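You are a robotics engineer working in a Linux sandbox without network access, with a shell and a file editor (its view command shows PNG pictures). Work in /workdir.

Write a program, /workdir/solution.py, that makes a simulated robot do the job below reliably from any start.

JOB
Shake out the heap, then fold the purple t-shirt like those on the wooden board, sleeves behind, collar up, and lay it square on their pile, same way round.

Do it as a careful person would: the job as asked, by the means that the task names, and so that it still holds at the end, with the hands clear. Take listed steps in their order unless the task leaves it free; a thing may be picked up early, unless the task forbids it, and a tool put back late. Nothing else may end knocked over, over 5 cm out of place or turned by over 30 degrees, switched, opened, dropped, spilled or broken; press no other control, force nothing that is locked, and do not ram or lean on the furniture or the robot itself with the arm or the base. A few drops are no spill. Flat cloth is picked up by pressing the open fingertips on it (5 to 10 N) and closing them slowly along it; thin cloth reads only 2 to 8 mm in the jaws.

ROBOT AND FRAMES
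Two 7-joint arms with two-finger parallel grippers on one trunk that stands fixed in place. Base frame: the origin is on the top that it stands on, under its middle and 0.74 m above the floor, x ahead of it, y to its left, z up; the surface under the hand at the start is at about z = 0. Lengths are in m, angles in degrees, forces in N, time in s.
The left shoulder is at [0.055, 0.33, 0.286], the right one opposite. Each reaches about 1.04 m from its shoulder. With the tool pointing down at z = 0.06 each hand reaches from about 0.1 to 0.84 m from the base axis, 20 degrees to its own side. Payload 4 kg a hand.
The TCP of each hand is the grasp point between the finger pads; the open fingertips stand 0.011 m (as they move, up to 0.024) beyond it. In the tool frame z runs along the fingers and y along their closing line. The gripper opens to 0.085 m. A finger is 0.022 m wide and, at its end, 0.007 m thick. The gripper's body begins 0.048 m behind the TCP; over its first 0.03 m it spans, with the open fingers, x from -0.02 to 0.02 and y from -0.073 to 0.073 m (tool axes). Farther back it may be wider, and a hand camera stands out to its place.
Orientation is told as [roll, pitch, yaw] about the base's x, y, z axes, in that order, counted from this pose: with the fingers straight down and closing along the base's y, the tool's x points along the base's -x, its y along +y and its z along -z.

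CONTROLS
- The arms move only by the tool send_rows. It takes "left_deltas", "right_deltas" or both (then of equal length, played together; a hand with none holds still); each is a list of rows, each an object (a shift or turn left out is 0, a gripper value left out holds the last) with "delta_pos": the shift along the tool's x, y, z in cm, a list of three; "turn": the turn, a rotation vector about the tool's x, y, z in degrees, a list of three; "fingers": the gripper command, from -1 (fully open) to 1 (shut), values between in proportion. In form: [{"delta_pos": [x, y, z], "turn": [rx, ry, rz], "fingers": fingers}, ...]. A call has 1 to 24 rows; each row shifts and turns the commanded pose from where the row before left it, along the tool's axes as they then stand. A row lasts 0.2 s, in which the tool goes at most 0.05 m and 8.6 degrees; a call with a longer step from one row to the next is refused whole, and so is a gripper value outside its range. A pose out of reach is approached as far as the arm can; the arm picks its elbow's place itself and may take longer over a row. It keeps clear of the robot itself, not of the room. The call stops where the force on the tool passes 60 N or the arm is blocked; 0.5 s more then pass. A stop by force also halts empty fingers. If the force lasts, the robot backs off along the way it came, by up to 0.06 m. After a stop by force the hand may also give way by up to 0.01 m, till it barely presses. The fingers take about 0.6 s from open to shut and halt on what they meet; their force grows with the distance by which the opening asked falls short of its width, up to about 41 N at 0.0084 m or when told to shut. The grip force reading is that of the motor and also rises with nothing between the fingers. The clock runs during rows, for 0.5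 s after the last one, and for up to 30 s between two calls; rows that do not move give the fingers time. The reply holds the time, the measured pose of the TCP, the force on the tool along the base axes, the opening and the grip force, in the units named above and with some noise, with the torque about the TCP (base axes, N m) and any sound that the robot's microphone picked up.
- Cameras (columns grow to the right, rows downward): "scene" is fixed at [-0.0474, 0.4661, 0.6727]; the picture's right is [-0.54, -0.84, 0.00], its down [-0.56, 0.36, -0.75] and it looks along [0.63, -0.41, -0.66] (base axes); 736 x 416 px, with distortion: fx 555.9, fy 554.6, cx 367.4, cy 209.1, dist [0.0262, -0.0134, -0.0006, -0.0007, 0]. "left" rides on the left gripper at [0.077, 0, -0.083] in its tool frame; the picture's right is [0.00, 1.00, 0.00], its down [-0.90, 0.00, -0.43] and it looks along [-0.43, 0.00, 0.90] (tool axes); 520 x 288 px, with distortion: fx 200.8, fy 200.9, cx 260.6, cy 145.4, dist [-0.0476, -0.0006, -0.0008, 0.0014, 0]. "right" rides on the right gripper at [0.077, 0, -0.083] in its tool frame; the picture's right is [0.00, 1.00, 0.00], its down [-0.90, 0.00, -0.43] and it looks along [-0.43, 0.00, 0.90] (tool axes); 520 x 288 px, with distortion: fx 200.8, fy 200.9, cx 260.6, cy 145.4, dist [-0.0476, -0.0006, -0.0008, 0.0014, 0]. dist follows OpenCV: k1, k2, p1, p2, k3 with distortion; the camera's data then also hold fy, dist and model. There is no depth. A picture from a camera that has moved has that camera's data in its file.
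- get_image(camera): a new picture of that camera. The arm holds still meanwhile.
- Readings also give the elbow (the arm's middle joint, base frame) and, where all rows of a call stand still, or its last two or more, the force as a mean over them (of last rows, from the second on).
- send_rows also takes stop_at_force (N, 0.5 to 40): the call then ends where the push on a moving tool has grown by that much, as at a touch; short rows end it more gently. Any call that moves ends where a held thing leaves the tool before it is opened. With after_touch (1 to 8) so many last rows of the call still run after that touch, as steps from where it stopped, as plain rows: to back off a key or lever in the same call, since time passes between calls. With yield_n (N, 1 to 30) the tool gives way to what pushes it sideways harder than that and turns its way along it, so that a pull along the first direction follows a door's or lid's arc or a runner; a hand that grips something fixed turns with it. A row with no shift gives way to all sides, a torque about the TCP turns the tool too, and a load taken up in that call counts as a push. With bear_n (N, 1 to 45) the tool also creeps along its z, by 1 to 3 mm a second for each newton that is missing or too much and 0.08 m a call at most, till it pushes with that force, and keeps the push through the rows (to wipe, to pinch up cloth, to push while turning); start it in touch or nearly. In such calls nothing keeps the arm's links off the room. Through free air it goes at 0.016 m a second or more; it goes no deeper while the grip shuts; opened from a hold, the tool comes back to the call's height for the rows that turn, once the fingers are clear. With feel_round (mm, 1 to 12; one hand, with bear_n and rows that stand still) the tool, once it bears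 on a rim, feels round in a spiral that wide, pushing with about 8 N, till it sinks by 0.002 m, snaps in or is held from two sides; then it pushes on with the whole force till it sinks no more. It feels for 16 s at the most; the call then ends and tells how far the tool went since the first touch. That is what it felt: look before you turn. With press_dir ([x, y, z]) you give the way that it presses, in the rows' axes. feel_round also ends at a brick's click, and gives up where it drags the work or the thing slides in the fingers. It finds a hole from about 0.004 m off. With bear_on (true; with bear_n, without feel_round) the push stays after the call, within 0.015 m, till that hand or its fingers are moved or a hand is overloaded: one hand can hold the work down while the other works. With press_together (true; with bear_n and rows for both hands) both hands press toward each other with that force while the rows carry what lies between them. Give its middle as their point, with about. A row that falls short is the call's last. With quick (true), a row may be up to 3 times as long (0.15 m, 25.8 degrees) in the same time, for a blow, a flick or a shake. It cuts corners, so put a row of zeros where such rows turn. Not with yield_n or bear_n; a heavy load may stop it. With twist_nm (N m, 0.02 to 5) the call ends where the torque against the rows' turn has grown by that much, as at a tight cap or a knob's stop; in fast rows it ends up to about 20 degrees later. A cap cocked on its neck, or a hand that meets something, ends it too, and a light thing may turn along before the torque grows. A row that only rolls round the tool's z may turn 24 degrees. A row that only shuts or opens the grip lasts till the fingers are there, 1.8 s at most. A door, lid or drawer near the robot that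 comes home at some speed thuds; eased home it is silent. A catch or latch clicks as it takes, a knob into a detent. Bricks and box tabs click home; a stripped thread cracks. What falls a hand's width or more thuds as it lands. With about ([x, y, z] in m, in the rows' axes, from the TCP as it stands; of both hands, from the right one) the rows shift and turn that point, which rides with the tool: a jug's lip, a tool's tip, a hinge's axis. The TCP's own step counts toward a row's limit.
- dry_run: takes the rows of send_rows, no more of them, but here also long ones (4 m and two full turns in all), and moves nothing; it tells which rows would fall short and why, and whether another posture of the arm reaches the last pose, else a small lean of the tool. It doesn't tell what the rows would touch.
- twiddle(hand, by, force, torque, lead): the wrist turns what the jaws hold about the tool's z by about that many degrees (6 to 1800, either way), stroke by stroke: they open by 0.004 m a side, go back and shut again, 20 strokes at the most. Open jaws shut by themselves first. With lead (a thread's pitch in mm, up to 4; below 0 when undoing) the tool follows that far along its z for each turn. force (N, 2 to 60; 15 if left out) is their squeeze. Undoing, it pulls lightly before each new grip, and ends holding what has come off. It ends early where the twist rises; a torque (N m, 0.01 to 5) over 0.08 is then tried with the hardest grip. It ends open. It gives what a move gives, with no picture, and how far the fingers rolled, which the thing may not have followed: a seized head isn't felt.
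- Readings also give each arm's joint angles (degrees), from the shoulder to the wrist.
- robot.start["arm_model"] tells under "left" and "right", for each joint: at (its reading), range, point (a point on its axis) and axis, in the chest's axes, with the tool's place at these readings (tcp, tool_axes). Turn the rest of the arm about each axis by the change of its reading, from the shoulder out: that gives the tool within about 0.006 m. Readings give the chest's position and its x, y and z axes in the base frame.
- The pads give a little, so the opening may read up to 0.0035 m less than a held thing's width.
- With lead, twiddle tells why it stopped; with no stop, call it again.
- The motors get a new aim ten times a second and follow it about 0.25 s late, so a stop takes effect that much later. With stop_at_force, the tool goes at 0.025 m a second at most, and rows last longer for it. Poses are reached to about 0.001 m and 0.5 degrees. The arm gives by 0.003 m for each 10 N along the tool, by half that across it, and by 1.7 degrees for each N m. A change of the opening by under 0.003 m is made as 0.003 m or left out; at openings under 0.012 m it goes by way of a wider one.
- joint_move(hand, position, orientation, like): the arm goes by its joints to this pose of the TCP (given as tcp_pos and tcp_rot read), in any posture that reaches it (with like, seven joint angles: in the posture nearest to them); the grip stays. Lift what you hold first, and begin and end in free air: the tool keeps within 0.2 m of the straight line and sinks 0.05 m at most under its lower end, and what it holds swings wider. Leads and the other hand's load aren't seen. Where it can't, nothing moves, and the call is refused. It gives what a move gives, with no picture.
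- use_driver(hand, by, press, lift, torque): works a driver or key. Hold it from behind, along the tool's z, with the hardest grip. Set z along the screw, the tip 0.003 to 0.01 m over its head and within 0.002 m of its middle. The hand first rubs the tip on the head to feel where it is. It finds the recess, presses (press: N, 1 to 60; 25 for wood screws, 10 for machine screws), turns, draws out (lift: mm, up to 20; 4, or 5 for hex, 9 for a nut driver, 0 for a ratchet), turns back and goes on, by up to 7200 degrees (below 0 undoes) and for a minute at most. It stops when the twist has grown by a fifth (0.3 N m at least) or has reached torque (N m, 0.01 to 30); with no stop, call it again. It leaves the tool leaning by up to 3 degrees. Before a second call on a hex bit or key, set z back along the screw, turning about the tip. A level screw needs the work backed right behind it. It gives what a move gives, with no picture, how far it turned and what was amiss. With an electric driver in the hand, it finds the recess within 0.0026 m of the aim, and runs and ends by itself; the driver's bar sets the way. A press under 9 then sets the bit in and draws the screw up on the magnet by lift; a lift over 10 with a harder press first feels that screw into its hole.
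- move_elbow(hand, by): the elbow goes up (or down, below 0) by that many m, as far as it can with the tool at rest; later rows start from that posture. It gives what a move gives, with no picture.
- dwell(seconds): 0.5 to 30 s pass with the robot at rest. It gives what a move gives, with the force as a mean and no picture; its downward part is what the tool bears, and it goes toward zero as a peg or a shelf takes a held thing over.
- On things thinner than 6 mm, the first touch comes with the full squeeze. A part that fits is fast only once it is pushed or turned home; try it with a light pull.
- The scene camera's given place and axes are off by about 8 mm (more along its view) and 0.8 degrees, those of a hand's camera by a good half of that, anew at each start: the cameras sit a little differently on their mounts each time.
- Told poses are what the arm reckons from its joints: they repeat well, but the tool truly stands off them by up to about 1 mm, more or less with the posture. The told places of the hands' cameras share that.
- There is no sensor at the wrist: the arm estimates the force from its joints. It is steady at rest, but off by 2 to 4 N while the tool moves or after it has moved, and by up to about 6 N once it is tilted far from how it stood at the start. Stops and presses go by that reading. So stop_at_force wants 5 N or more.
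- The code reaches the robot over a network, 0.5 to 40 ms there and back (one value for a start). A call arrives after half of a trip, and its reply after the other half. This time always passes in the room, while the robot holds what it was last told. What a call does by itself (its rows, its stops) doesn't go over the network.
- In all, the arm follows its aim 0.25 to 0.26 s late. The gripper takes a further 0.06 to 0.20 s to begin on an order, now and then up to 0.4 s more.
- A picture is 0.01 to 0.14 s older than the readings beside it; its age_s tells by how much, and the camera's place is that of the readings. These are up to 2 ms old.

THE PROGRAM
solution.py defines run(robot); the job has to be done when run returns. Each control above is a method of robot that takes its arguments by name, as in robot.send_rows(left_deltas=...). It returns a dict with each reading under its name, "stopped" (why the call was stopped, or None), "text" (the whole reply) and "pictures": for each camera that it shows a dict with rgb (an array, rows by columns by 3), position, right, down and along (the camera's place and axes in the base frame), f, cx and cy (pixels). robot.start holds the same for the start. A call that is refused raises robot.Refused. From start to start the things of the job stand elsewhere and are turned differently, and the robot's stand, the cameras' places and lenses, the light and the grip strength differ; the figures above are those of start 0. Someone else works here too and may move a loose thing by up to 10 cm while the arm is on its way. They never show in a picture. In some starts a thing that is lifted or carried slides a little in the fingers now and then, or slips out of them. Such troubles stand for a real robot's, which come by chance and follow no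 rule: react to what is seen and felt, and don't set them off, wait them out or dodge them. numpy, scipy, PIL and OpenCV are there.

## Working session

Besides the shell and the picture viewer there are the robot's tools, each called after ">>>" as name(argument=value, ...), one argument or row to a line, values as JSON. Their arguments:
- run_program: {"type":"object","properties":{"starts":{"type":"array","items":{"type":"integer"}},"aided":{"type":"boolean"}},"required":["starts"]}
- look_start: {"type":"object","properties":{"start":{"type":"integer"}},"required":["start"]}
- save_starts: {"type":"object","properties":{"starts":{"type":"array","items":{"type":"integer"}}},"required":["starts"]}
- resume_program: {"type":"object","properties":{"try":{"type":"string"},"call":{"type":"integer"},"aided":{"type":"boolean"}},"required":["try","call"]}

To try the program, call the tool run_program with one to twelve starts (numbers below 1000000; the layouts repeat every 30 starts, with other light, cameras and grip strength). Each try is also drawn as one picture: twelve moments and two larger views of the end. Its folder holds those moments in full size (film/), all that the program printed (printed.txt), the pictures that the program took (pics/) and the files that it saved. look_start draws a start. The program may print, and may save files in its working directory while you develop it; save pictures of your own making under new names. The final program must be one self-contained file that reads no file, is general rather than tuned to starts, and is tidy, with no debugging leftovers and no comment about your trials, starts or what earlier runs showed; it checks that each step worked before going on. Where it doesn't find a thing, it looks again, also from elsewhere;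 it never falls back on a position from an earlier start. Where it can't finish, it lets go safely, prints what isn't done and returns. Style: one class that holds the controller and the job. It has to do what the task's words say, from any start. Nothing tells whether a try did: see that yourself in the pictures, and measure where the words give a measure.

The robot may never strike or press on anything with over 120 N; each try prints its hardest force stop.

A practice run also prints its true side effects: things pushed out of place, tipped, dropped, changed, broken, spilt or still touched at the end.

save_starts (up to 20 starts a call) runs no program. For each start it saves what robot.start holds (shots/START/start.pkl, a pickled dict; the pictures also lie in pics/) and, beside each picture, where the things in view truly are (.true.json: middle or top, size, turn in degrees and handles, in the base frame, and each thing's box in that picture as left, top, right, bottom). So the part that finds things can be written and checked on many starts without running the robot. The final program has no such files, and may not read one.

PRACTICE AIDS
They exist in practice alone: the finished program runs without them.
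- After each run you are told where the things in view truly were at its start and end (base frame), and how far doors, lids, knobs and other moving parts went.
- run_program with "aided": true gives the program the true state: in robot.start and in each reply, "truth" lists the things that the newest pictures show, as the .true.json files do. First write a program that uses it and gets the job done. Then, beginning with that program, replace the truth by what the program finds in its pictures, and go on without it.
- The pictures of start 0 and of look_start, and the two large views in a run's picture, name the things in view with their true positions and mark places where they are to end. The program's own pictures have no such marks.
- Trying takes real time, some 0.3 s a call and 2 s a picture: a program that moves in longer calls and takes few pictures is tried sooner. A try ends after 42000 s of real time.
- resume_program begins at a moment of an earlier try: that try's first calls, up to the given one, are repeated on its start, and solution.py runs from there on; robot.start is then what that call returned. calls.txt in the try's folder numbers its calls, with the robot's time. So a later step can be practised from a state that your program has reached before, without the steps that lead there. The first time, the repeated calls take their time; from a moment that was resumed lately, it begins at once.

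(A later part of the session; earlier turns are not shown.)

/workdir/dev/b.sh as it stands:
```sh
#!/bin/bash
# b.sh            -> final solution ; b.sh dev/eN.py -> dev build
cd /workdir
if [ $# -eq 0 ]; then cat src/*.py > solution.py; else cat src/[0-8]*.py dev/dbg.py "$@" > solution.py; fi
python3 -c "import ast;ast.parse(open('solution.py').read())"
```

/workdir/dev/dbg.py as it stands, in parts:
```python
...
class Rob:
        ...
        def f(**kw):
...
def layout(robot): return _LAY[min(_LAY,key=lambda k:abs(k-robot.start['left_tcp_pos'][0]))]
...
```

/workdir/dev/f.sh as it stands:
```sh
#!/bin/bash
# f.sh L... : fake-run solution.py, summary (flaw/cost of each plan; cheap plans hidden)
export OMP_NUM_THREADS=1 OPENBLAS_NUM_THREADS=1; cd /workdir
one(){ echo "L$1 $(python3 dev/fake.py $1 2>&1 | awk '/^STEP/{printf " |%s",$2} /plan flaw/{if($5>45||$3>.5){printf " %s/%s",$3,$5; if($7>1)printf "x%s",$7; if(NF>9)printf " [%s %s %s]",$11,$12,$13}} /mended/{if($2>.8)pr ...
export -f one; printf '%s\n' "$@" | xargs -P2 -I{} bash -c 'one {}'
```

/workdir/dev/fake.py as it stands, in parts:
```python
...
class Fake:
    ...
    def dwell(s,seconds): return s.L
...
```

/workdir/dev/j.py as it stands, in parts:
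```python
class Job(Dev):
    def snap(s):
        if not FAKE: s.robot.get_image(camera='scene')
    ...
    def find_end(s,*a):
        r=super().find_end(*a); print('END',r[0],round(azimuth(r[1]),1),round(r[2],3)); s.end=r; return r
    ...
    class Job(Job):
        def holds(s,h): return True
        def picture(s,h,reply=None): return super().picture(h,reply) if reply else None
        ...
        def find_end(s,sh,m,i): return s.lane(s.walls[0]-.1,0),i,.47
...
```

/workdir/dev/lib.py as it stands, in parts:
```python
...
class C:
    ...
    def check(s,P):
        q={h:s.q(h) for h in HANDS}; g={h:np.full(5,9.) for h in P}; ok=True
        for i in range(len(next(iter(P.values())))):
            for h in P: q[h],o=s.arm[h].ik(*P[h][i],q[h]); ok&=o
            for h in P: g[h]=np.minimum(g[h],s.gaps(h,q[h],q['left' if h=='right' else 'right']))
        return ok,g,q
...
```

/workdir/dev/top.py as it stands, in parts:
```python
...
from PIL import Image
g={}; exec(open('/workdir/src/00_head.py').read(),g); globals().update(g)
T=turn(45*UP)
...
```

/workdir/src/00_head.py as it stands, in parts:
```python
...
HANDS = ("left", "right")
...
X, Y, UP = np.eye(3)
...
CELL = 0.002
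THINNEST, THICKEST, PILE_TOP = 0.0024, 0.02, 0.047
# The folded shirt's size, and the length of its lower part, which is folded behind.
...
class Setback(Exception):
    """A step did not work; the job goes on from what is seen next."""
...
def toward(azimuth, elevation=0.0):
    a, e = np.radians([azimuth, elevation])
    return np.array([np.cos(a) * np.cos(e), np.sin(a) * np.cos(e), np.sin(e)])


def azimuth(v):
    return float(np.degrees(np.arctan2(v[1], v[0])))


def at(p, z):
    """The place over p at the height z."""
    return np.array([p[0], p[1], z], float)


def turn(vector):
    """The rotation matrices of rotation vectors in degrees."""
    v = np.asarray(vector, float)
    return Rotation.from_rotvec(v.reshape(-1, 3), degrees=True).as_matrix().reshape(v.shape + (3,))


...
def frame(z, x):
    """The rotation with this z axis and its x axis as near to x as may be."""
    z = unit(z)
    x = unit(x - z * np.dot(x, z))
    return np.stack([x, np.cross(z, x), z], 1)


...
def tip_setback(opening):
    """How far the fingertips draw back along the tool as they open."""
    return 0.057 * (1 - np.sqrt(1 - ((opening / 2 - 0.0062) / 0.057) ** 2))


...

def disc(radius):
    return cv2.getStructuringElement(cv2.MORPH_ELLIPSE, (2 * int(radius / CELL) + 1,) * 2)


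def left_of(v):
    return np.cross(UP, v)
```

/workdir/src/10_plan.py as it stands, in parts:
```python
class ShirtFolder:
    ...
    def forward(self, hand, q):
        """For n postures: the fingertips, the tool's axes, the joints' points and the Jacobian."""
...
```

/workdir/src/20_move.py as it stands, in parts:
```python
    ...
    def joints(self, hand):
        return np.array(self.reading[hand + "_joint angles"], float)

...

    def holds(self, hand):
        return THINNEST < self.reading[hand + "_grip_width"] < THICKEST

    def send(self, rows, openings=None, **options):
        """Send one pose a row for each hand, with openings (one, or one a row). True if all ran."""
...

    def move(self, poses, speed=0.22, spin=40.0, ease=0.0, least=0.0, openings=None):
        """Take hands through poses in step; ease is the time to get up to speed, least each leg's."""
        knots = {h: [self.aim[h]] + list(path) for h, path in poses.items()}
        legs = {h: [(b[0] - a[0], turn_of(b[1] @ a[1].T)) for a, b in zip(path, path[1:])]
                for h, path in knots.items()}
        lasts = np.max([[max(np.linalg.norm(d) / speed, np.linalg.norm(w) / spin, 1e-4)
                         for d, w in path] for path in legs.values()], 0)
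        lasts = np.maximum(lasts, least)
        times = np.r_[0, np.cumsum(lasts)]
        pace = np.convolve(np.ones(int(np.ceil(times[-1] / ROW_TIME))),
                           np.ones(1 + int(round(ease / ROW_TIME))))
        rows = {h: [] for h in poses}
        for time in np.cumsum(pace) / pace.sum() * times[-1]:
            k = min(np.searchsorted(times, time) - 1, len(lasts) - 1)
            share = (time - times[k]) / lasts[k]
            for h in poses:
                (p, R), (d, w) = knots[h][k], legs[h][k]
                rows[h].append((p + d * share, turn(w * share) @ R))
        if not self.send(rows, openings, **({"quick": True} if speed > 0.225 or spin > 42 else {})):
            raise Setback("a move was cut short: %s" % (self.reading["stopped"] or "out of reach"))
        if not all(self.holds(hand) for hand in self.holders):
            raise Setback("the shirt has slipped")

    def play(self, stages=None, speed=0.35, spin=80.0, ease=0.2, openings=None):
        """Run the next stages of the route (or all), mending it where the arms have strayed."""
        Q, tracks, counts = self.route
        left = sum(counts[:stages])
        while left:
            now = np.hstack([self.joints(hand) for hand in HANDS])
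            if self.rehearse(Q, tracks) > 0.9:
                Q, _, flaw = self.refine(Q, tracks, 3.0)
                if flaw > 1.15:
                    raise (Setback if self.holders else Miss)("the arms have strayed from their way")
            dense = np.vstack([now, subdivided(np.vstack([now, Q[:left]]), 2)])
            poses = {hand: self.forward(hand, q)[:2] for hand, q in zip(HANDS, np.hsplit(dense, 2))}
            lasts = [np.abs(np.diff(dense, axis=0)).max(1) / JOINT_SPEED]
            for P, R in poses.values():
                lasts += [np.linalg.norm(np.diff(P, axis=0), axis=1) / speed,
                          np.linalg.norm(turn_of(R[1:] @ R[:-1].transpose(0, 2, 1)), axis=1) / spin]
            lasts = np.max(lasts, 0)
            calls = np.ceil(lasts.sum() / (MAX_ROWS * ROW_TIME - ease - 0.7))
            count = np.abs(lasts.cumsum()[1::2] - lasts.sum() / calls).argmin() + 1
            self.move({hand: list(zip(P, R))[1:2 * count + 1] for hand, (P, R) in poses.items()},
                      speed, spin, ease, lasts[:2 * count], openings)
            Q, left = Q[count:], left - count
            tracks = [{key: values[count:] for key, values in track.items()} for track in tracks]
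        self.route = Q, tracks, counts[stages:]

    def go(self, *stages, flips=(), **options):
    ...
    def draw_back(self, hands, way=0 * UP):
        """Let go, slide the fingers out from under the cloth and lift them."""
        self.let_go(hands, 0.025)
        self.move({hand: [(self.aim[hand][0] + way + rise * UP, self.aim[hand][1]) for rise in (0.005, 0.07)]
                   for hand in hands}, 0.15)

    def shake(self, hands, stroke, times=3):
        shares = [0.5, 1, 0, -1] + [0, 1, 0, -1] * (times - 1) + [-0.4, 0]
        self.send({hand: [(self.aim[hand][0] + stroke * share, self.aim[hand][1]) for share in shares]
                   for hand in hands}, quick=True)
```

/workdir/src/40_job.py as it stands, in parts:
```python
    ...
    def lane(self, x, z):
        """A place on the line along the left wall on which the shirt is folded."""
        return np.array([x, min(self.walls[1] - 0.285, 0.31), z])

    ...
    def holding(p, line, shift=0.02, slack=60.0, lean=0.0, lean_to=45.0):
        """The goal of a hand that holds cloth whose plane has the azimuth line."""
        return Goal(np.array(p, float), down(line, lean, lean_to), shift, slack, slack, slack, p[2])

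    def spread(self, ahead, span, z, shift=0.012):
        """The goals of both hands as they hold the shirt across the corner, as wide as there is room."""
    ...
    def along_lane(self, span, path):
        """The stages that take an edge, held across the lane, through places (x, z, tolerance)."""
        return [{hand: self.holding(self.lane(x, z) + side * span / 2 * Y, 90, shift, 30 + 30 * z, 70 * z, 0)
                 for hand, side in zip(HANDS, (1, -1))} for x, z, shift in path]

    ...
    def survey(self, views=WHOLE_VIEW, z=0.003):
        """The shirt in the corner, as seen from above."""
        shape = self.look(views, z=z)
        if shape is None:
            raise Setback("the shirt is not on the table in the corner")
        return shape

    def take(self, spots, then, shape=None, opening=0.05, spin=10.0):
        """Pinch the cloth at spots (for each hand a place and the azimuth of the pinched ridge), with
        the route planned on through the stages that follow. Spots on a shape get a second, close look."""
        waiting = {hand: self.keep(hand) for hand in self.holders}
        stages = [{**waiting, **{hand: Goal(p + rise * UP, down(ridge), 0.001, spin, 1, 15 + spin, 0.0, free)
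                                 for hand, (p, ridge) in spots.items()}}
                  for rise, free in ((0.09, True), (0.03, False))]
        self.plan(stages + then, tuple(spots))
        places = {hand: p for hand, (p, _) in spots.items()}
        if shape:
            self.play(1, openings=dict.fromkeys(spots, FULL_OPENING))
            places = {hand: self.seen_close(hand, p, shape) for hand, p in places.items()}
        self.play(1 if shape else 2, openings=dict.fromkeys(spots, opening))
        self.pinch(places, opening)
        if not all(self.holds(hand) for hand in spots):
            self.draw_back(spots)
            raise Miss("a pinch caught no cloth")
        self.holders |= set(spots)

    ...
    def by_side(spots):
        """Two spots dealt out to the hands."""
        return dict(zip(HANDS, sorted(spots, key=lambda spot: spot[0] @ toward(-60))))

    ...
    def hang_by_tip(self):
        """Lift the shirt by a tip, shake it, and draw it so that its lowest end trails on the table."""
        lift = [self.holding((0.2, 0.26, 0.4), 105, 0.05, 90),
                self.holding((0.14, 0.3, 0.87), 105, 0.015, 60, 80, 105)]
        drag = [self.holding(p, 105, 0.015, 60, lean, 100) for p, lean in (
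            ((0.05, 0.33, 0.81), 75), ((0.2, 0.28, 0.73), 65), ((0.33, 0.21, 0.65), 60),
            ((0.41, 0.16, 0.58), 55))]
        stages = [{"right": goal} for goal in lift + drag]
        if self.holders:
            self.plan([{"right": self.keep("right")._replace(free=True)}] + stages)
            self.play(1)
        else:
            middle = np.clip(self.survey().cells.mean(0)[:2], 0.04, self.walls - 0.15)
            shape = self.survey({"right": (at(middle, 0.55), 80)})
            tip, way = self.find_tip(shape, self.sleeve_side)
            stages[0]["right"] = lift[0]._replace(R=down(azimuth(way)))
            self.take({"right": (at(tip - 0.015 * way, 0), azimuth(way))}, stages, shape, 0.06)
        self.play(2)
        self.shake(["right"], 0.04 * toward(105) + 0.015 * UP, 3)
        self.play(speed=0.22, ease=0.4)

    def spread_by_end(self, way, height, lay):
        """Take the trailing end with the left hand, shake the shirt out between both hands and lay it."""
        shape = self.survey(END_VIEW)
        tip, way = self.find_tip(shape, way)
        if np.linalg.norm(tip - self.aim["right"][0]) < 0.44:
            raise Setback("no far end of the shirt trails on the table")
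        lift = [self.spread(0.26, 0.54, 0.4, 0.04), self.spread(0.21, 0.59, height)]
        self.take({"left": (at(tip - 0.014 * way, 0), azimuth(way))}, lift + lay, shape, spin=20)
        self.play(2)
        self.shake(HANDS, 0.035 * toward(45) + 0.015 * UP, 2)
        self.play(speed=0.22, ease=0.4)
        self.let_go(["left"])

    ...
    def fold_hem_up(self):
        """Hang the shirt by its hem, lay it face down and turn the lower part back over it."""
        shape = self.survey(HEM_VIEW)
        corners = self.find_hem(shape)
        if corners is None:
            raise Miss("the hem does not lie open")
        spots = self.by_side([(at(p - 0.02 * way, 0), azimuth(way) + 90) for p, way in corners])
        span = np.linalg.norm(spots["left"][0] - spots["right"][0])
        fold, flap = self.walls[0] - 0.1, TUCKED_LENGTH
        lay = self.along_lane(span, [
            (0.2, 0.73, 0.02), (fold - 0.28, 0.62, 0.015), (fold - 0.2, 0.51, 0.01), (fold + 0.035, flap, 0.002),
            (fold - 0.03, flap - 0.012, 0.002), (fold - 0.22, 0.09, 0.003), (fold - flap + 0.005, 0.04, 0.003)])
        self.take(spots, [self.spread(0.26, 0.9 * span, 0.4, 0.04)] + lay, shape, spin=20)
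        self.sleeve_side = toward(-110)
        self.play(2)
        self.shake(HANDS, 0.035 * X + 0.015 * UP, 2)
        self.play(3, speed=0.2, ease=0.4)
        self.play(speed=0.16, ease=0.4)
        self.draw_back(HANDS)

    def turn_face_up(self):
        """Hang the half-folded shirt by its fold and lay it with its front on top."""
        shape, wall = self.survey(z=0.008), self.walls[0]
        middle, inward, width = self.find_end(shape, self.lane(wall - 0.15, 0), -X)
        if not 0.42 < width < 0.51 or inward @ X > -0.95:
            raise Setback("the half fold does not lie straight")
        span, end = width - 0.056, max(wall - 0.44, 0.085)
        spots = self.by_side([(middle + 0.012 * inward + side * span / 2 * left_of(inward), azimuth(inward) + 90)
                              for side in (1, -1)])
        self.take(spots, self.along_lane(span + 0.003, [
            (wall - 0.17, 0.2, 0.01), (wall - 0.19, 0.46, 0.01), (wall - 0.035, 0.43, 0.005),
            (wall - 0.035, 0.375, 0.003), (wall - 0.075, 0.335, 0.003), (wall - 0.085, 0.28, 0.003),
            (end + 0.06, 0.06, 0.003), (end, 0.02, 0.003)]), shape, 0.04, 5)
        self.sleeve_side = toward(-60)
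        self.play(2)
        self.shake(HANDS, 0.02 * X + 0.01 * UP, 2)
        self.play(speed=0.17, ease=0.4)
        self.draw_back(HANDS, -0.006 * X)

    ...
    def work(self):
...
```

```bash
cd /workdir && OMP_NUM_THREADS=1 V=1 python3 dev/fake.py 2 | sed -n '/STEP hem/,/STEP down/p' | cut -c1-200
```

```text
STEP hem
  plan flaw 0.04 cost 1 tries 1 in 0.3s 
      [ 83  -3   0  96  16  82 -73  27  27  -7 105  11  47  35]
#27 t62.9 rt6 send l[0.11  0.143 0.396] q[83, -3, 0, 96, 16, 82, -73] Fz0.0 w0.0852 r[0.404 0.225 0.145] q[27, 27, -7, 105, 11, 47, 35] Fz0.0 w0.0852  
TAKE {'left': ([0.034, 0.269, 0.0], 270), 'right': ([0.339, -0.037, 0.0], 0)}
  plan flaw 0.59 cost 341 tries 2 in 2.2s 
      [ 82  17  29 135   2  38  53  18  25   9 129 -11  54  -2]
      [ 91  38  28 129   1  38  41  17  37   7 129 -12  45   2]
      [103  -2  44  90  14  98  -2   8 -20   9 106 -16  89 -54]
      [ 108   -6   49   41   27  100   63  -14  -55   -6   66  -19   96 -109]
      [ 106  -10   44   58   29  101   53  -11  -61   -7   79  -25  101 -114]
      [  96    9   51   67   20   91   53   -9  -56   -6   96  -18  100 -108]
      [ 60  38  37  66 -18  60  79 -10 -25  -2 131   4  54 -99]
      [ 62  38  38  67 -14  70  77  -8 -19   0 127  -3  67 -99]
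      [  62   35   34  105  -13   49   88   20   36  -18  128   -7   57 -134]
      [  58   38   30  111  -14   42   95   25   48  -16  128  -13   49 -141]
#28 t66.6 rt9 send l[0.037 0.264 0.113] q[82, 17, 28, 135, 2, 38, 53] Fz0.0 w0.0852 r[ 0.348 -0.029  0.111] q[18, 25, 10, 129, -11, 54, -2] Fz0.0 w0.0852  
#29 t67.7 rt9 send l[0.04  0.259 0.051] q[90, 37, 27, 129, 2, 38, 40] Fz0.0 w0.0852 r[ 0.348 -0.028  0.051] q[18, 37, 8, 129, -12, 45, 2] Fz0.0 w0.0852  
#30 t70.4 rt9 send l[0.039 0.259 0.026] q[89, 42, 26, 130, 1, 33, 40] Fz0.0 w0.0852 r[ 0.348 -0.028  0.026] q[17, 41, 7, 130, -14, 41, 4] Fz0.0 w0.0852  
#31 t73.9 rt9 send l[0.192 0.354 0.74 ] q[111, -6, 50, 41, 29, 101, 62] Fz0.0 w0.0852 r[ 0.187 -0.075  0.734] q[-11, -55, -9, 66, -16, 95, -111] Fz0.0 w0.0852  
  ctrl off left [ 4. -0.  2.  0.  2.  0. -1.]
#32 t76.4 rt9 send l[0.192 0.354 0.74 ] q[144, 9, 132, 41, -15, 99, 82] Fz0.0 w0.0852 r[ 0.187 -0.075  0.734] q[-11, -55, -9, 66, -16, 95, -112] Fz0.0 w0.0852  
  ctrl off left [ 6. -1.  1. -0.  5. -1. -2.]
  mended 8.49
Starting over: the arms have strayed from their way
STEP down
```

```bash
cd /workdir && cat > dev/flap.py <<'EOF'
# flap.py RUN S... : hem hang levels, flap lengths before the fold pinch and while hanging
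import sys,re,numpy as np
num=lambda t:[float(x) for x in re.findall(r'-?\d+\.?\d*(?:e-?\d+)?',t)]
for s in sys.argv[2:]:
    step=''; out=[]; L=R=None; own=None
    for l in open(f'runs/{sys.argv[1]}_start{s}/log.txt'):
        if l.startswith('STEP'): step=l.split()[1]; hung=False; out.append('\n   '+' '.join(l.split()[1:]) if step in('hem','turn','back') else '')
        m=re.search(r' l\[(.*?)\].*?w([\d.]+) r\[(.*?)\].*?w([\d.]+)',l)
        if m: L,R=np.array(num(m[1])),np.array(num(m[3])); w=m[2],m[4]
        m=re.search(r'own (.*) neck \[(.*)\]',l)
        if m:
            own=np.array(num(m[1])).reshape(4,3); neck=np.array(num(m[2])); h=own[:2][np.argsort(-own[:2,1])]
            if step=='hem' and L[2]>.6 and not hung: hung=True; out.append('corner-tcp z %.3f %.3f neck below %.3f y%+.3f'%(h[0,2]-L[2],h[1,2]-R[2],(L[2]+R[2])/2-neck[2],neck[1]-(L[1]+R[1])/2))
            if step in('turn','back') and 'scene' in l and L[2]>.43 and float(w[0])<.02 and not hung: hung=True; out.append('| w %s %s hang flap %.3f %.3f neck %.3f y%+.3f'%(*w,L[2]-h[0,2]-.015,R[2]-h[1,2]-.015,(L[2]+R[2])/2-neck[2]-.015,neck[1]-(L[1]+R[1])/2))
        if l.startswith('END') and step in('turn','back'):
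            e=num(l); u=np.array([np.cos(np.radians(e[3])),np.sin(np.radians(e[3])),0]); out.append('flat flap %.3f %.3f neck %.3f W %.3f'%((h[0]-e[:3])@u,(h[1]-e[:3])@u,(neck-e[:3])@u,e[4]))
        if l.startswith(('HALF','Trying')) and step in ('turn','back','carry'): out.append('| '+l.strip())
    print('s'+s,' '.join(out))
EOF
python3 dev/flap.py 020 0 2 3 8 9 10 14 15; python3 dev/flap.py 019 0 1 5
```

```text
s0        
   hem corner-tcp z -0.032 -0.022 neck below 0.610 y+0.037 
   turn flat flap 0.308 0.274 neck 0.328 W 0.493 | Trying again: a pinch caught no cloth 
   turn flat flap 0.307 0.278 neck 0.331 W 0.480 
s2    
   hem corner-tcp z -0.022 -0.013 neck below 0.635 y+0.019 
   turn flat flap 0.263 0.254 neck 0.239 W 0.483 | Trying again: a pinch caught no cloth 
   turn flat flap 0.267 0.259 neck 0.248 W 0.482 | w 0.0039 0.0015 hang flap 0.296 0.260 neck 0.367 y+0.005   | HALF skew -2.0 aside -0.010 print 0.125 L 0.376 W 0.471 
s3    
   hem corner-tcp z -0.019 -0.025 neck below 0.633 y+0.007 
   turn flat flap 0.261 0.257 neck 0.239 W 0.487 | Trying again: a pinch caught no cloth 
   turn flat flap 0.270 0.259 neck 0.247 W 0.484 | Trying again: a pinch caught no cloth 
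   turn flat flap 0.281 0.263 neck 0.260 W 0.486 | w 0.0037 0.0023 hang flap 0.283 0.295 neck 0.373 y+0.014  
s8       
   hem corner-tcp z -0.014 -0.028 neck below 0.626 y-0.006 
   turn flat flap 0.277 0.266 neck 0.231 W 0.482 | Trying again: a pinch caught no cloth 
   turn flat flap 0.280 0.264 neck 0.233 W 0.474 | Trying again: a pinch caught no cloth 
   turn flat flap 0.283 0.270 neck 0.240 W 0.475 
s9    
   hem corner-tcp z -0.026 -0.001 neck below 0.602 y+0.020 
   turn flat flap 0.265 0.262 neck 0.262 W 0.469 | w 0.004 0.004 hang flap 0.334 0.293 neck 0.352 y+0.014   | HALF skew 4.0 aside -0.003 print 0.104 L 0.357 W 0.486 
s10    
   hem corner-tcp z -0.026 -0.018 neck below 0.615 y+0.019 
   turn flat flap 0.273 0.267 neck 0.274 W 0.490 | Trying again: a pinch caught no cloth 
   turn flat flap 0.281 0.266 neck 0.281 W 0.483 | Trying again: a pinch caught no cloth 
   turn flat flap 0.288 0.284 neck 0.295 W 0.489 
s14    
   hem corner-tcp z -0.013 -0.034 neck below 0.605 y-0.018 
   turn flat flap 0.267 0.259 neck 0.262 W 0.483 | w 0.002 0.002 hang flap 0.300 0.328 neck 0.358 y-0.021  
s15     
   hem corner-tcp z -0.010 -0.022 neck below 0.624 y-0.023 
   turn flat flap 0.257 0.245 neck 0.245 W 0.492 | w 0.0024 0.0028 hang flap 0.295 0.299 neck 0.363 y-0.003  
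s0  
   hem corner-tcp z -0.012 -0.018 neck below 0.647 y+0.063 
   turn flat flap 0.244 0.219 neck 0.206 W 0.478 | w 0.0032 0.0036 hang flap 0.293 0.241 neck 0.381 y+0.015   
s1  
   hem corner-tcp z -0.018 0.003 neck below 0.633 y+0.022 
   turn flat flap 0.254 0.232 neck 0.183 W 0.469 | w 0.0041 0.0059 hang flap 0.264 0.203 neck 0.381 y+0.034   
s5  
   hem corner-tcp z -0.022 -0.009 neck below 0.646 y+0.016 
   turn flat flap 0.232 0.220 neck 0.212 W 0.479 | w 0.0037 0.004 hang flap 0.245 0.226 neck 0.401 y-0.012   
```

```bash
cd /workdir && python3 - <<'EOF'
p='src/20_move.py'; s=open(p).read()
a=s.index("    def shake(self")
s=s[:a].rstrip()+"\n\n"
s=s.replace('''            Q, left = Q[count:], left - count
            tracks = [{key: values[count:] for key, values in track.items()} for track in tracks]
        self.route = Q, tracks, counts[stages:]
''','''            Q, tracks, left = Q[count:], later(tracks, count), left - count
        self.route = Q, tracks, counts[stages:]

    def shake(self, times):
        """Run the next stage of the route quickly to and fro, and at last to its end."""
        Q, tracks, (count, *counts) = self.route
        now = np.hstack([self.joints(hand) for hand in HANDS])
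        path = now + (Q[count - 1] - now) * np.array([0.5, 1, 0.5, 0] * times + [0.4, 0.8, 1])[:, None]
        self.check(self.send({hand: list(zip(*self.forward(hand, q)[:2]))
                              for hand, q in zip(HANDS, np.hsplit(path, 2))}, quick=True))
        self.route = Q[count:], later(tracks, count), counts
''')
s=s.replace('''        if not self.send(rows, openings, **({"quick": True} if speed > 0.225 or spin > 42 else {})):
            raise Setback("a move was cut short: %s" % (self.reading["stopped"] or "out of reach"))
        if not all(self.holds(hand) for hand in self.holders):
            raise Setback("the shirt has slipped")
''','''        self.check(self.send(rows, openings, **({"quick": True} if speed > 0.225 or spin > 42 else {})))
''')
s=s.replace('''    def move(self, poses''','''    def check(self, all_ran):
        if not all_ran:
            raise Setback("a move was cut short: %s" % (self.reading["stopped"] or "out of reach"))
        if not all(self.holds(hand) for hand in self.holders):
            raise Setback("the shirt has slipped")

    def move(self, poses''')
s=s.replace('''    def holds(self, hand):
        return THINNEST <''','''    def holds(self, hand, least=THINNEST):
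        return least <''')
open(p,'w').write(s)
p='src/00_head.py'; s=open(p).read()
s=s.replace("THINNEST, THICKEST, PILE_TOP = 0.0024, 0.02, 0.047","THINNEST, THICKEST, PILE_TOP = 0.0008, 0.02, 0.047")
s=s.replace('''def disc(radius)''','''def later(tracks, count):
    """Tracks without their first knots."""
    return [{key: values[count:] for key, values in track.items()} for track in tracks]


def disc(radius)''')
open(p,'w').write(s)
p='src/40_job.py'; s=open(p).read()
s=s.replace("if not all(self.holds(hand) for hand in spots):","if not all(self.holds(hand, 2 * THINNEST) for hand in spots):")
s=s.replace('''                self.holding((0.14, 0.3, 0.87), 105, 0.015, 60, 80, 105)]''','''                self.holding((0.15, 0.26, 0.855), 105, 0.012, 60, 80, 105),
                self.holding((0.13, 0.34, 0.885), 105, 0.012, 60, 80, 105)]''')
s=s.replace('self.shake(["right"], 0.04 * toward(105) + 0.015 * UP, 3)','self.shake(3)')
s=s.replace("lift = [self.spread(0.26, 0.54, 0.4, 0.04), self.spread(0.21, 0.59, height)]",
            "lift = [self.spread(0.26, 0.54, 0.4, 0.04), self.spread(0.25, 0.59, height + 0.015),\n                self.spread(0.175, 0.59, height - 0.015)]")
s=s.replace("self.shake(HANDS, 0.035 * toward(45) + 0.015 * UP, 2)","self.shake(2)")
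s=s.replace("(0.2, 0.73, 0.02), (fold - 0.28, 0.62, 0.015),","(0.23, 0.745, 0.015), (0.16, 0.715, 0.015), (fold - 0.28, 0.62, 0.015),\n           ")
s=s.replace("self.shake(HANDS, 0.035 * X + 0.015 * UP, 2)","self.shake(2)")
s=s.replace("(wall - 0.19, 0.46, 0.01), (wall - 0.035, 0.43, 0.005),","(wall - 0.21, 0.45, 0.008), (wall - 0.17, 0.47, 0.008),\n            (wall - 0.035, 0.43, 0.005),")
s=s.replace("self.shake(HANDS, 0.02 * X + 0.01 * UP, 2)","self.shake(2)")
open(p,'w').write(s)
p='dev/j.py'; s=open(p).read()
s=s.replace("def holds(s,h): return True","def holds(s,h,l=0): return True")
open(p,'w').write(s)
EOF
cat > dev/e16.py <<'EOF'
ROUNDS=2
class Job(Job):
    drift=0*X
    def pinch(s,places,opening):
        if not s.drift.any(): return super().pinch(places,opening)
        widths=opening*np.array([1,1,1,1,1,.75,.5,.25,0,0,0]); rises=np.r_[.018,.01,np.zeros(9)]; poses={}
        for hand,place in places.items():
            R=s.aim[hand][1]; R=frame(np.cross(R[:,0],at(R[:,1],0)),np.cross(at(R[:,1],0),R[:,2])); lowest=place+(.001+.009*abs(R[2,0]))*UP
            poses[hand]=[(lowest+rise*UP+R[:,2]*tip_setback(w)+s.drift*(opening-w)/2,R@turn(.7*(i%2)*UP)) for i,(rise,w) in enumerate(zip(rises,np.r_[opening,widths[:-1]]))]
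        s.send(poses,{h:widths for h in places})
    def back(s,v):
        print('STEP back',v); shape,wall=s.survey(z=.008),s.walls[0]; m,i,w=s.find_end(shape,s.lane(wall-.15,0),-X)
        depth,inset,opening,rot={'A':(.012,.028,.05,90),'B':(.012,.028,.04,90),'C':(.014,.04,.04,0),'D':(.016,.016,.05,45),'E':(.003,.028,.05,90)}[v]
        span=w-2*inset; fold=wall-.1
        spots=s.by_side([(m+depth*i+k*span/2*left_of(i),azimuth(i)+k*rot) for k in (1,-1)])
        s.drift=i*(v=='E')
        try: s.take(spots,s.along_lane(span+.003,[(wall-.17,.2,.01),(wall-.21,.45,.008),(wall-.17,.47,.008),(.13,.46,.01),(.1,.38,.01),(.15,.3,.005),(fold-.05,.06,.003),(fold,.02,.003)]),shape,opening,5)
        finally: s.drift=0*X
        s.play(2); s.shake(1); s.robot.dwell(seconds=1); s.snap(); s.play(speed=.22,ease=.2); s.draw_back(HANDS,.006*X)
    def turn_face_up(s):
        if s.walls[0]>.52 and not getattr(s,'done',0):
            s.done=1; k=layout(s.robot)%5
            for v in ('ABCDE'*2)[k:k+5]:
                try: s.back(v)
                except Miss as e: print('Trying miss',e)
        super().turn_face_up()
    def hang_by_tip(s):
        if getattr(s,'done',0): raise KeyError('enough')
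        super().hang_by_tip()
def exp(robot):
    c=Job(robot); f=c.measure_half; c.measure_half=lambda l:f(2.5); c.work()
EOF
sed -n '/def fold_hem_up/,/def look_behind/p' src/40_job.py; dev/b.sh dev/j.py dev/e16.py; time dev/f.sh 0 2 3 5 10 14
```

```text
    def fold_hem_up(self):
        """Hang the shirt by its hem, lay it face down and turn the lower part back over it."""
        shape = self.survey(HEM_VIEW)
        corners = self.find_hem(shape)
        if corners is None:
            raise Miss("the hem does not lie open")
        spots = self.by_side([(at(p - 0.02 * way, 0), azimuth(way) + 90) for p, way in corners])
        span = np.linalg.norm(spots["left"][0] - spots["right"][0])
        fold, flap = self.walls[0] - 0.1, TUCKED_LENGTH
        lay = self.along_lane(span, [
            (0.23, 0.745, 0.015), (0.16, 0.715, 0.015), (fold - 0.28, 0.62, 0.015),
            (fold - 0.2, 0.51, 0.01), (fold + 0.035, flap, 0.002),
            (fold - 0.03, flap - 0.012, 0.002), (fold - 0.22, 0.09, 0.003), (fold - flap + 0.005, 0.04, 0.003)])
        self.take(spots, [self.spread(0.26, 0.9 * span, 0.4, 0.04)] + lay, shape, spin=20)
        self.sleeve_side = toward(-110)
        self.play(2)
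        self.shake(2)
        self.play(3, speed=0.2, ease=0.4)
        self.play(speed=0.16, ease=0.4)
        self.draw_back(HANDS)

    def turn_face_up(self):
        """Hang the half-folded shirt by its fold and lay it with its front on top."""
        shape, wall = self.survey(z=0.008), self.walls[0]
        middle, inward, width = self.find_end(shape, self.lane(wall - 0.15, 0), -X)
        if not 0.42 < width < 0.51 or inward @ X > -0.95:
            raise Setback("the half fold does not lie straight")
        span, end = width - 0.056, max(wall - 0.44, 0.085)
        spots = self.by_side([(middle + 0.012 * inward + side * span / 2 * left_of(inward), azimuth(inward) + 90)
                              for side in (1, -1)])
        self.take(spots, self.along_lane(span + 0.003, [
            (wall - 0.17, 0.2, 0.01), (wall - 0.21, 0.45, 0.008), (wall - 0.17, 0.47, 0.008),
            (wall - 0.035, 0.43, 0.005),
            (wall - 0.035, 0.375, 0.003), (wall - 0.075, 0.335, 0.003), (wall - 0.085, 0.28, 0.003),
            (end + 0.06, 0.06, 0.003), (end, 0.02, 0.003)]), shape, 0.04, 5)
        self.sleeve_side = toward(-60)
        self.play(2)
        self.shake(2)
        self.play(speed=0.17, ease=0.4)
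        self.draw_back(HANDS, -0.006 * X)

    def look_behind(self, middle, colour, z):
L0  |tip |diag 0.41/59 |ab 0.15/66 |hem 0.65/258 |turn 0.26/87 |pile |carry 0.42/621x2 |look
L2  |tip |diag 0.41/69 |ab 0.20/65 |hem 0.67/428x2 |back 0.92/387x5 [13/46 Rlim3:5.5 RR4:-2.9] m0.92 m0.92 |back 0.92/346x5 [11/46 Rlim3:3.9 RR4:-3.2] m0.89 |back 0.38/141 |back 0.40/131 |back 0.38/226 |turn 0.41/154 |pile |carry 0.57/622 |look
L3  |tip |diag 0.42/61 |ab 0.19/60 |hem 0.64/375x2 |back 0.74/352x5 |back 0.38/126 |back 0.40/127 |back 0.40/137 |back 0.91/302x4 [13/46 Rlim3:5.4 RR4:-2.9] m0.91 m0.91 |turn 0.64/210 |pile 0.49/73 |carry 0.57/58x4 0.51/642 |look
L5  |tip |diag 0.39/58 |ab 0.18/47 |hem 0.55/257x2 |back 0.20/63 |back 0.20/78 |back 0.23/85 |back 0.43/96 |back 0.17/73 |turn 0.23/64 |pile |carry 0.57/588x2 |look
L10  |tip |diag 0.44/57 |ab 0.16/52 |hem 0.60/275 |back 0.22/78 |back 0.22/82 |back 0.77/235x3 [11/46 Rrwall14:2.9 LR0:-2.7] |back 0.70/204x2 |back 0.34/144 |turn 0.28/99 |pile |carry 0.52/618 |look
L14  |tip |diag 0.42/57 |ab 0.18/59 |hem 0.67/271 |back 0.26/100 |back 0.27/101 |back 0.29/99 |back 0.82/282x4 [13/46 Rlim3:4.0 RR4:-2.9] |back 0.92/365x4 [13/46 Llwall14:3.3 LR4:3.2] m0.92 m0.93 |turn 0.34/125 |pile |carry 0.66/605 |look
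real	1m26.971s
user	2m36.694s
sys	0m1.795s
```

>>> run_program(
  starts=[0,1,2,3,4,5,6,9,10,13,14,15],
  aided=true,
)

```text
start 0: the program ran to its end; ended at 181 s after 98 calls; force stops 0; side effects: none; picture: runs/021_start0/film.png
truly, at the start (base frame, m): daisy t-shirt middle [0.36, 0.194, 0.044], its own corners (two of the hem, then the upper outer ends) [[0.3, 0.12, 0.004], [0.354, 0.215, 0.002], [0.396, 0.046, 0.012], [0.269, 0.186, 0.001]], the middle of its top edge [0.46, 0.251, 0.004], 12% lying open
truly, at the end (base frame, m): daisy t-shirt middle [-0.39, -0.224, 0.059], its own corners (two of the hem, then the upper outer ends) [[-0.583, -0.272, 0.018], [-0.459, -0.093, 0.045], [-0.367, -0.203, 0.048], [-0.299, -0.275, 0.063]], the middle of its top edge [-0.211, -0.332, 0.049], 32% lying open; folded pink top middle [-0.323, -0.239, 0.037], turned -115.0 degrees; folded cream top middle [-0.315, -0.236, 0.018], turned -117.0 degrees

start 1: the program ran to its end; ended at 259 s after 132 calls; force stops 0; side effects: none; picture: runs/021_start1/film.png
truly, at the start (base frame, m): daisy t-shirt middle [0.413, 0.259, 0.044], its own corners (two of the hem, then the upper outer ends) [[0.363, 0.18, 0.004], [0.405, 0.279, 0.002], [0.467, 0.118, 0.012], [0.324, 0.241, 0.001]], the middle of its top edge [0.506, 0.328, 0.004], 12% lying open
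truly, at the end (base frame, m): daisy t-shirt middle [-0.267, -0.136, 0.061], its own corners (two of the hem, then the upper outer ends) [[-0.133, -0.162, 0.049], [-0.198, -0.189, 0.053], [-0.242, -0.107, 0.048], [-0.233, -0.196, 0.064]], the middle of its top edge [-0.099, -0.235, 0.053], 30% lying open; folded pink top middle [-0.23, -0.138, 0.037], turned -120.0 degrees; folded cream top middle [-0.222, -0.135, 0.018], turned -123.0 degrees

start 2: the program ran to its end; ended at 153 s after 82 calls; force stops 0; side effects: none; picture: runs/021_start2/film.png
truly, at the start (base frame, m): daisy t-shirt middle [0.286, 0.045, 0.044], its own corners (two of the hem, then the upper outer ends) [[0.222, -0.025, 0.004], [0.28, 0.066, 0.002], [0.313, -0.104, 0.012], [0.195, 0.043, 0.001]], the middle of its top edge [0.389, 0.096, 0.004], 12% lying open
truly, at the end (base frame, m): daisy t-shirt middle [0.338, -0.032, 0.027], its own corners (two of the hem, then the upper outer ends) [[0.449, -0.106, 0.007], [0.346, 0.063, 0.031], [0.333, -0.224, 0.006], [0.461, -0.016, 0.035]], the middle of its top edge [0.21, -0.007, 0.03], 20% lying open

start 3: the program ran to its end; ended at 290 s after 162 calls; force stops 0; side effects: none; picture: runs/021_start3/film.png
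truly, at the start (base frame, m): daisy t-shirt middle [0.251, 0.071, 0.044], its own corners (two of the hem, then the upper outer ends) [[0.213, -0.015, 0.004], [0.239, 0.09, 0.002], [0.325, -0.061, 0.012], [0.165, 0.04, 0.001]], the middle of its top edge [0.332, 0.153, 0.004], 12% lying open
truly, at the end (base frame, m): daisy t-shirt middle [0.282, -0.068, 0.009], its own corners (two of the hem, then the upper outer ends) [[0.473, 0.074, 0.002], [0.196, -0.254, 0.002], [0.206, -0.353, 0.002], [0.496, 0.042, 0.001]], the middle of its top edge [0.46, -0.203, 0.002], 52% lying open
ERR KeyError('enough')

start 4: the program ran to its end; ended at 172 s after 94 calls; force stops 0; side effects: none; picture: runs/021_start4/film.png
truly, at the start (base frame, m): daisy t-shirt middle [0.246, 0.087, 0.044], its own corners (two of the hem, then the upper outer ends) [[0.172, 0.029, 0.004], [0.244, 0.109, 0.002], [0.249, -0.064, 0.012], [0.156, 0.1, 0.001]], the middle of its top edge [0.356, 0.121, 0.004], 12% lying open
truly, at the end (base frame, m): daisy t-shirt middle [0.348, -0.069, 0.031], its own corners (two of the hem, then the upper outer ends) [[0.376, 0.007, 0.019], [0.3, 0.027, 0.002], [0.236, -0.016, 0.001], [0.478, -0.081, 0.006]], the middle of its top edge [0.343, -0.089, 0.045], 18% lying open

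start 5: the program ran to its end; ended at 337 s after 190 calls; force stops 0; side effects: none; picture: runs/021_start5/film.png
truly, at the start (base frame, m): daisy t-shirt middle [0.408, 0.201, 0.044], its own corners (two of the hem, then the upper outer ends) [[0.338, 0.138, 0.004], [0.405, 0.223, 0.002], [0.422, 0.05, 0.012], [0.317, 0.207, 0.001]], the middle of its top edge [0.516, 0.242, 0.004], 12% lying open
truly, at the end (base frame, m): daisy t-shirt middle [0.387, 0.021, 0.008], its own corners (two of the hem, then the upper outer ends) [[0.61, 0.17, 0.002], [0.311, -0.083, 0.001], [0.304, -0.203, 0.003], [0.623, 0.102, 0.009]], the middle of its top edge [0.507, -0.172, 0.002], 56% lying open
ERR KeyError('enough')

start 6: the program ran to its end; ended at 256 s after 138 calls; force stops 0; side effects: none; picture: runs/021_start6/film.png
truly, at the start (base frame, m): daisy t-shirt middle [0.402, 0.353, 0.044], its own corners (two of the hem, then the upper outer ends) [[0.325, 0.299, 0.004], [0.402, 0.375, 0.002], [0.396, 0.201, 0.012], [0.313, 0.371, 0.001]], the middle of its top edge [0.514, 0.379, 0.004], 12% lying open
truly, at the end (base frame, m): daisy t-shirt middle [0.393, 0.105, 0.025], its own corners (two of the hem, then the upper outer ends) [[0.448, -0.1, 0.002], [0.396, 0.033, 0.001], [0.403, 0.308, 0.008], [0.385, 0.213, 0.008]], the middle of its top edge [0.562, 0.201, 0.002], 25% lying open

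start 9: the program ran to its end; ended at 200 s after 110 calls; force stops 0; side effects: none; picture: runs/021_start9/film.png
truly, at the start (base frame, m): daisy t-shirt middle [0.271, 0.124, 0.044], its own corners (two of the hem, then the upper outer ends) [[0.215, 0.048, 0.004], [0.264, 0.145, 0.002], [0.314, -0.021, 0.012], [0.181, 0.112, 0.001]], the middle of its top edge [0.368, 0.186, 0.004], 12% lying open
truly, at the end (base frame, m): daisy t-shirt middle [0.34, -0.029, 0.026], its own corners (two of the hem, then the upper outer ends) [[0.594, 0.049, 0.002], [0.305, -0.078, 0.001], [0.416, -0.061, 0.025], [0.366, -0.117, 0.001]], the middle of its top edge [0.343, 0.034, 0.023], 19% lying open

start 10: the program ran to its end; ended at 264 s after 155 calls; force stops 0; side effects: none; picture: runs/021_start10/film.png
truly, at the start (base frame, m): daisy t-shirt middle [0.418, 0.151, 0.044], its own corners (two of the hem, then the upper outer ends) [[0.361, 0.076, 0.004], [0.411, 0.172, 0.002], [0.459, 0.005, 0.012], [0.328, 0.141, 0.001]], the middle of its top edge [0.516, 0.211, 0.004], 12% lying open
truly, at the end (base frame, m): daisy t-shirt middle [0.345, -0.019, 0.011], its own corners (two of the hem, then the upper outer ends) [[0.532, 0.114, 0.002], [0.228, -0.155, 0.002], [0.253, -0.269, 0.001], [0.576, 0.051, 0.025]], the middle of its top edge [0.504, -0.173, 0.016], 52% lying open
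ERR KeyError('enough')

start 13: the program ran to its end; ended at 373 s after 211 calls; force stops 0; side effects: none; picture: runs/021_start13/film.png
truly, at the start (base frame, m): daisy t-shirt middle [0.32, 0.042, 0.044], its own corners (two of the hem, then the upper outer ends) [[0.275, -0.041, 0.004], [0.31, 0.062, 0.002], [0.384, -0.096, 0.012], [0.232, 0.018, 0.001]], the middle of its top edge [0.408, 0.117, 0.004], 12% lying open
truly, at the end (base frame, m): daisy t-shirt middle [-0.43, -0.353, 0.062], its own corners (two of the hem, then the upper outer ends) [[-0.451, -0.378, 0.07], [-0.474, -0.417, 0.056], [-0.371, -0.401, 0.053], [-0.415, -0.396, 0.061]], the middle of its top edge [-0.329, -0.453, 0.049], 28% lying open; folded pink top middle [-0.393, -0.369, 0.037], turned -139.0 degrees; folded cream top middle [-0.385, -0.369, 0.018], turned -142.0 degrees

start 14: the program ran to its end; ended at 169 s after 94 calls; force stops 0; side effects: daisy tee is still touched; picture: runs/021_start14/film.png
truly, at the start (base frame, m): daisy t-shirt middle [0.262, 0.162, 0.044], its own corners (two of the hem, then the upper outer ends) [[0.229, 0.074, 0.004], [0.249, 0.18, 0.002], [0.344, 0.034, 0.012], [0.178, 0.126, 0.001]], the middle of its top edge [0.338, 0.248, 0.004], 12% lying open
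truly, at the end (base frame, m): daisy t-shirt middle [0.342, -0.078, 0.038], its own corners (two of the hem, then the upper outer ends) [[0.374, 0.01, 0.036], [0.263, -0.113, 0.001], [0.391, -0.145, 0.001], [0.303, 0.022, 0.047]], the middle of its top edge [0.389, -0.135, 0.032], 14% lying open

start 15: the program ran to its end; ended at 318 s after 182 calls; force stops 0; side effects: none; picture: runs/021_start15/film.png
truly, at the start (base frame, m): daisy t-shirt middle [0.338, 0.131, 0.044], its own corners (two of the hem, then the upper outer ends) [[0.288, 0.052, 0.004], [0.33, 0.151, 0.002], [0.391, -0.011, 0.012], [0.249, 0.113, 0.001]], the middle of its top edge [0.431, 0.199, 0.004], 12% lying open
truly, at the end (base frame, m): daisy t-shirt middle [0.354, -0.023, 0.008], its own corners (two of the hem, then the upper outer ends) [[0.517, 0.131, 0.01], [0.272, -0.161, 0.001], [0.201, -0.292, 0.003], [0.624, 0.062, 0.007]], the middle of its top edge [0.497, -0.215, 0.002], 60% lying open
ERR KeyError('enough')
```

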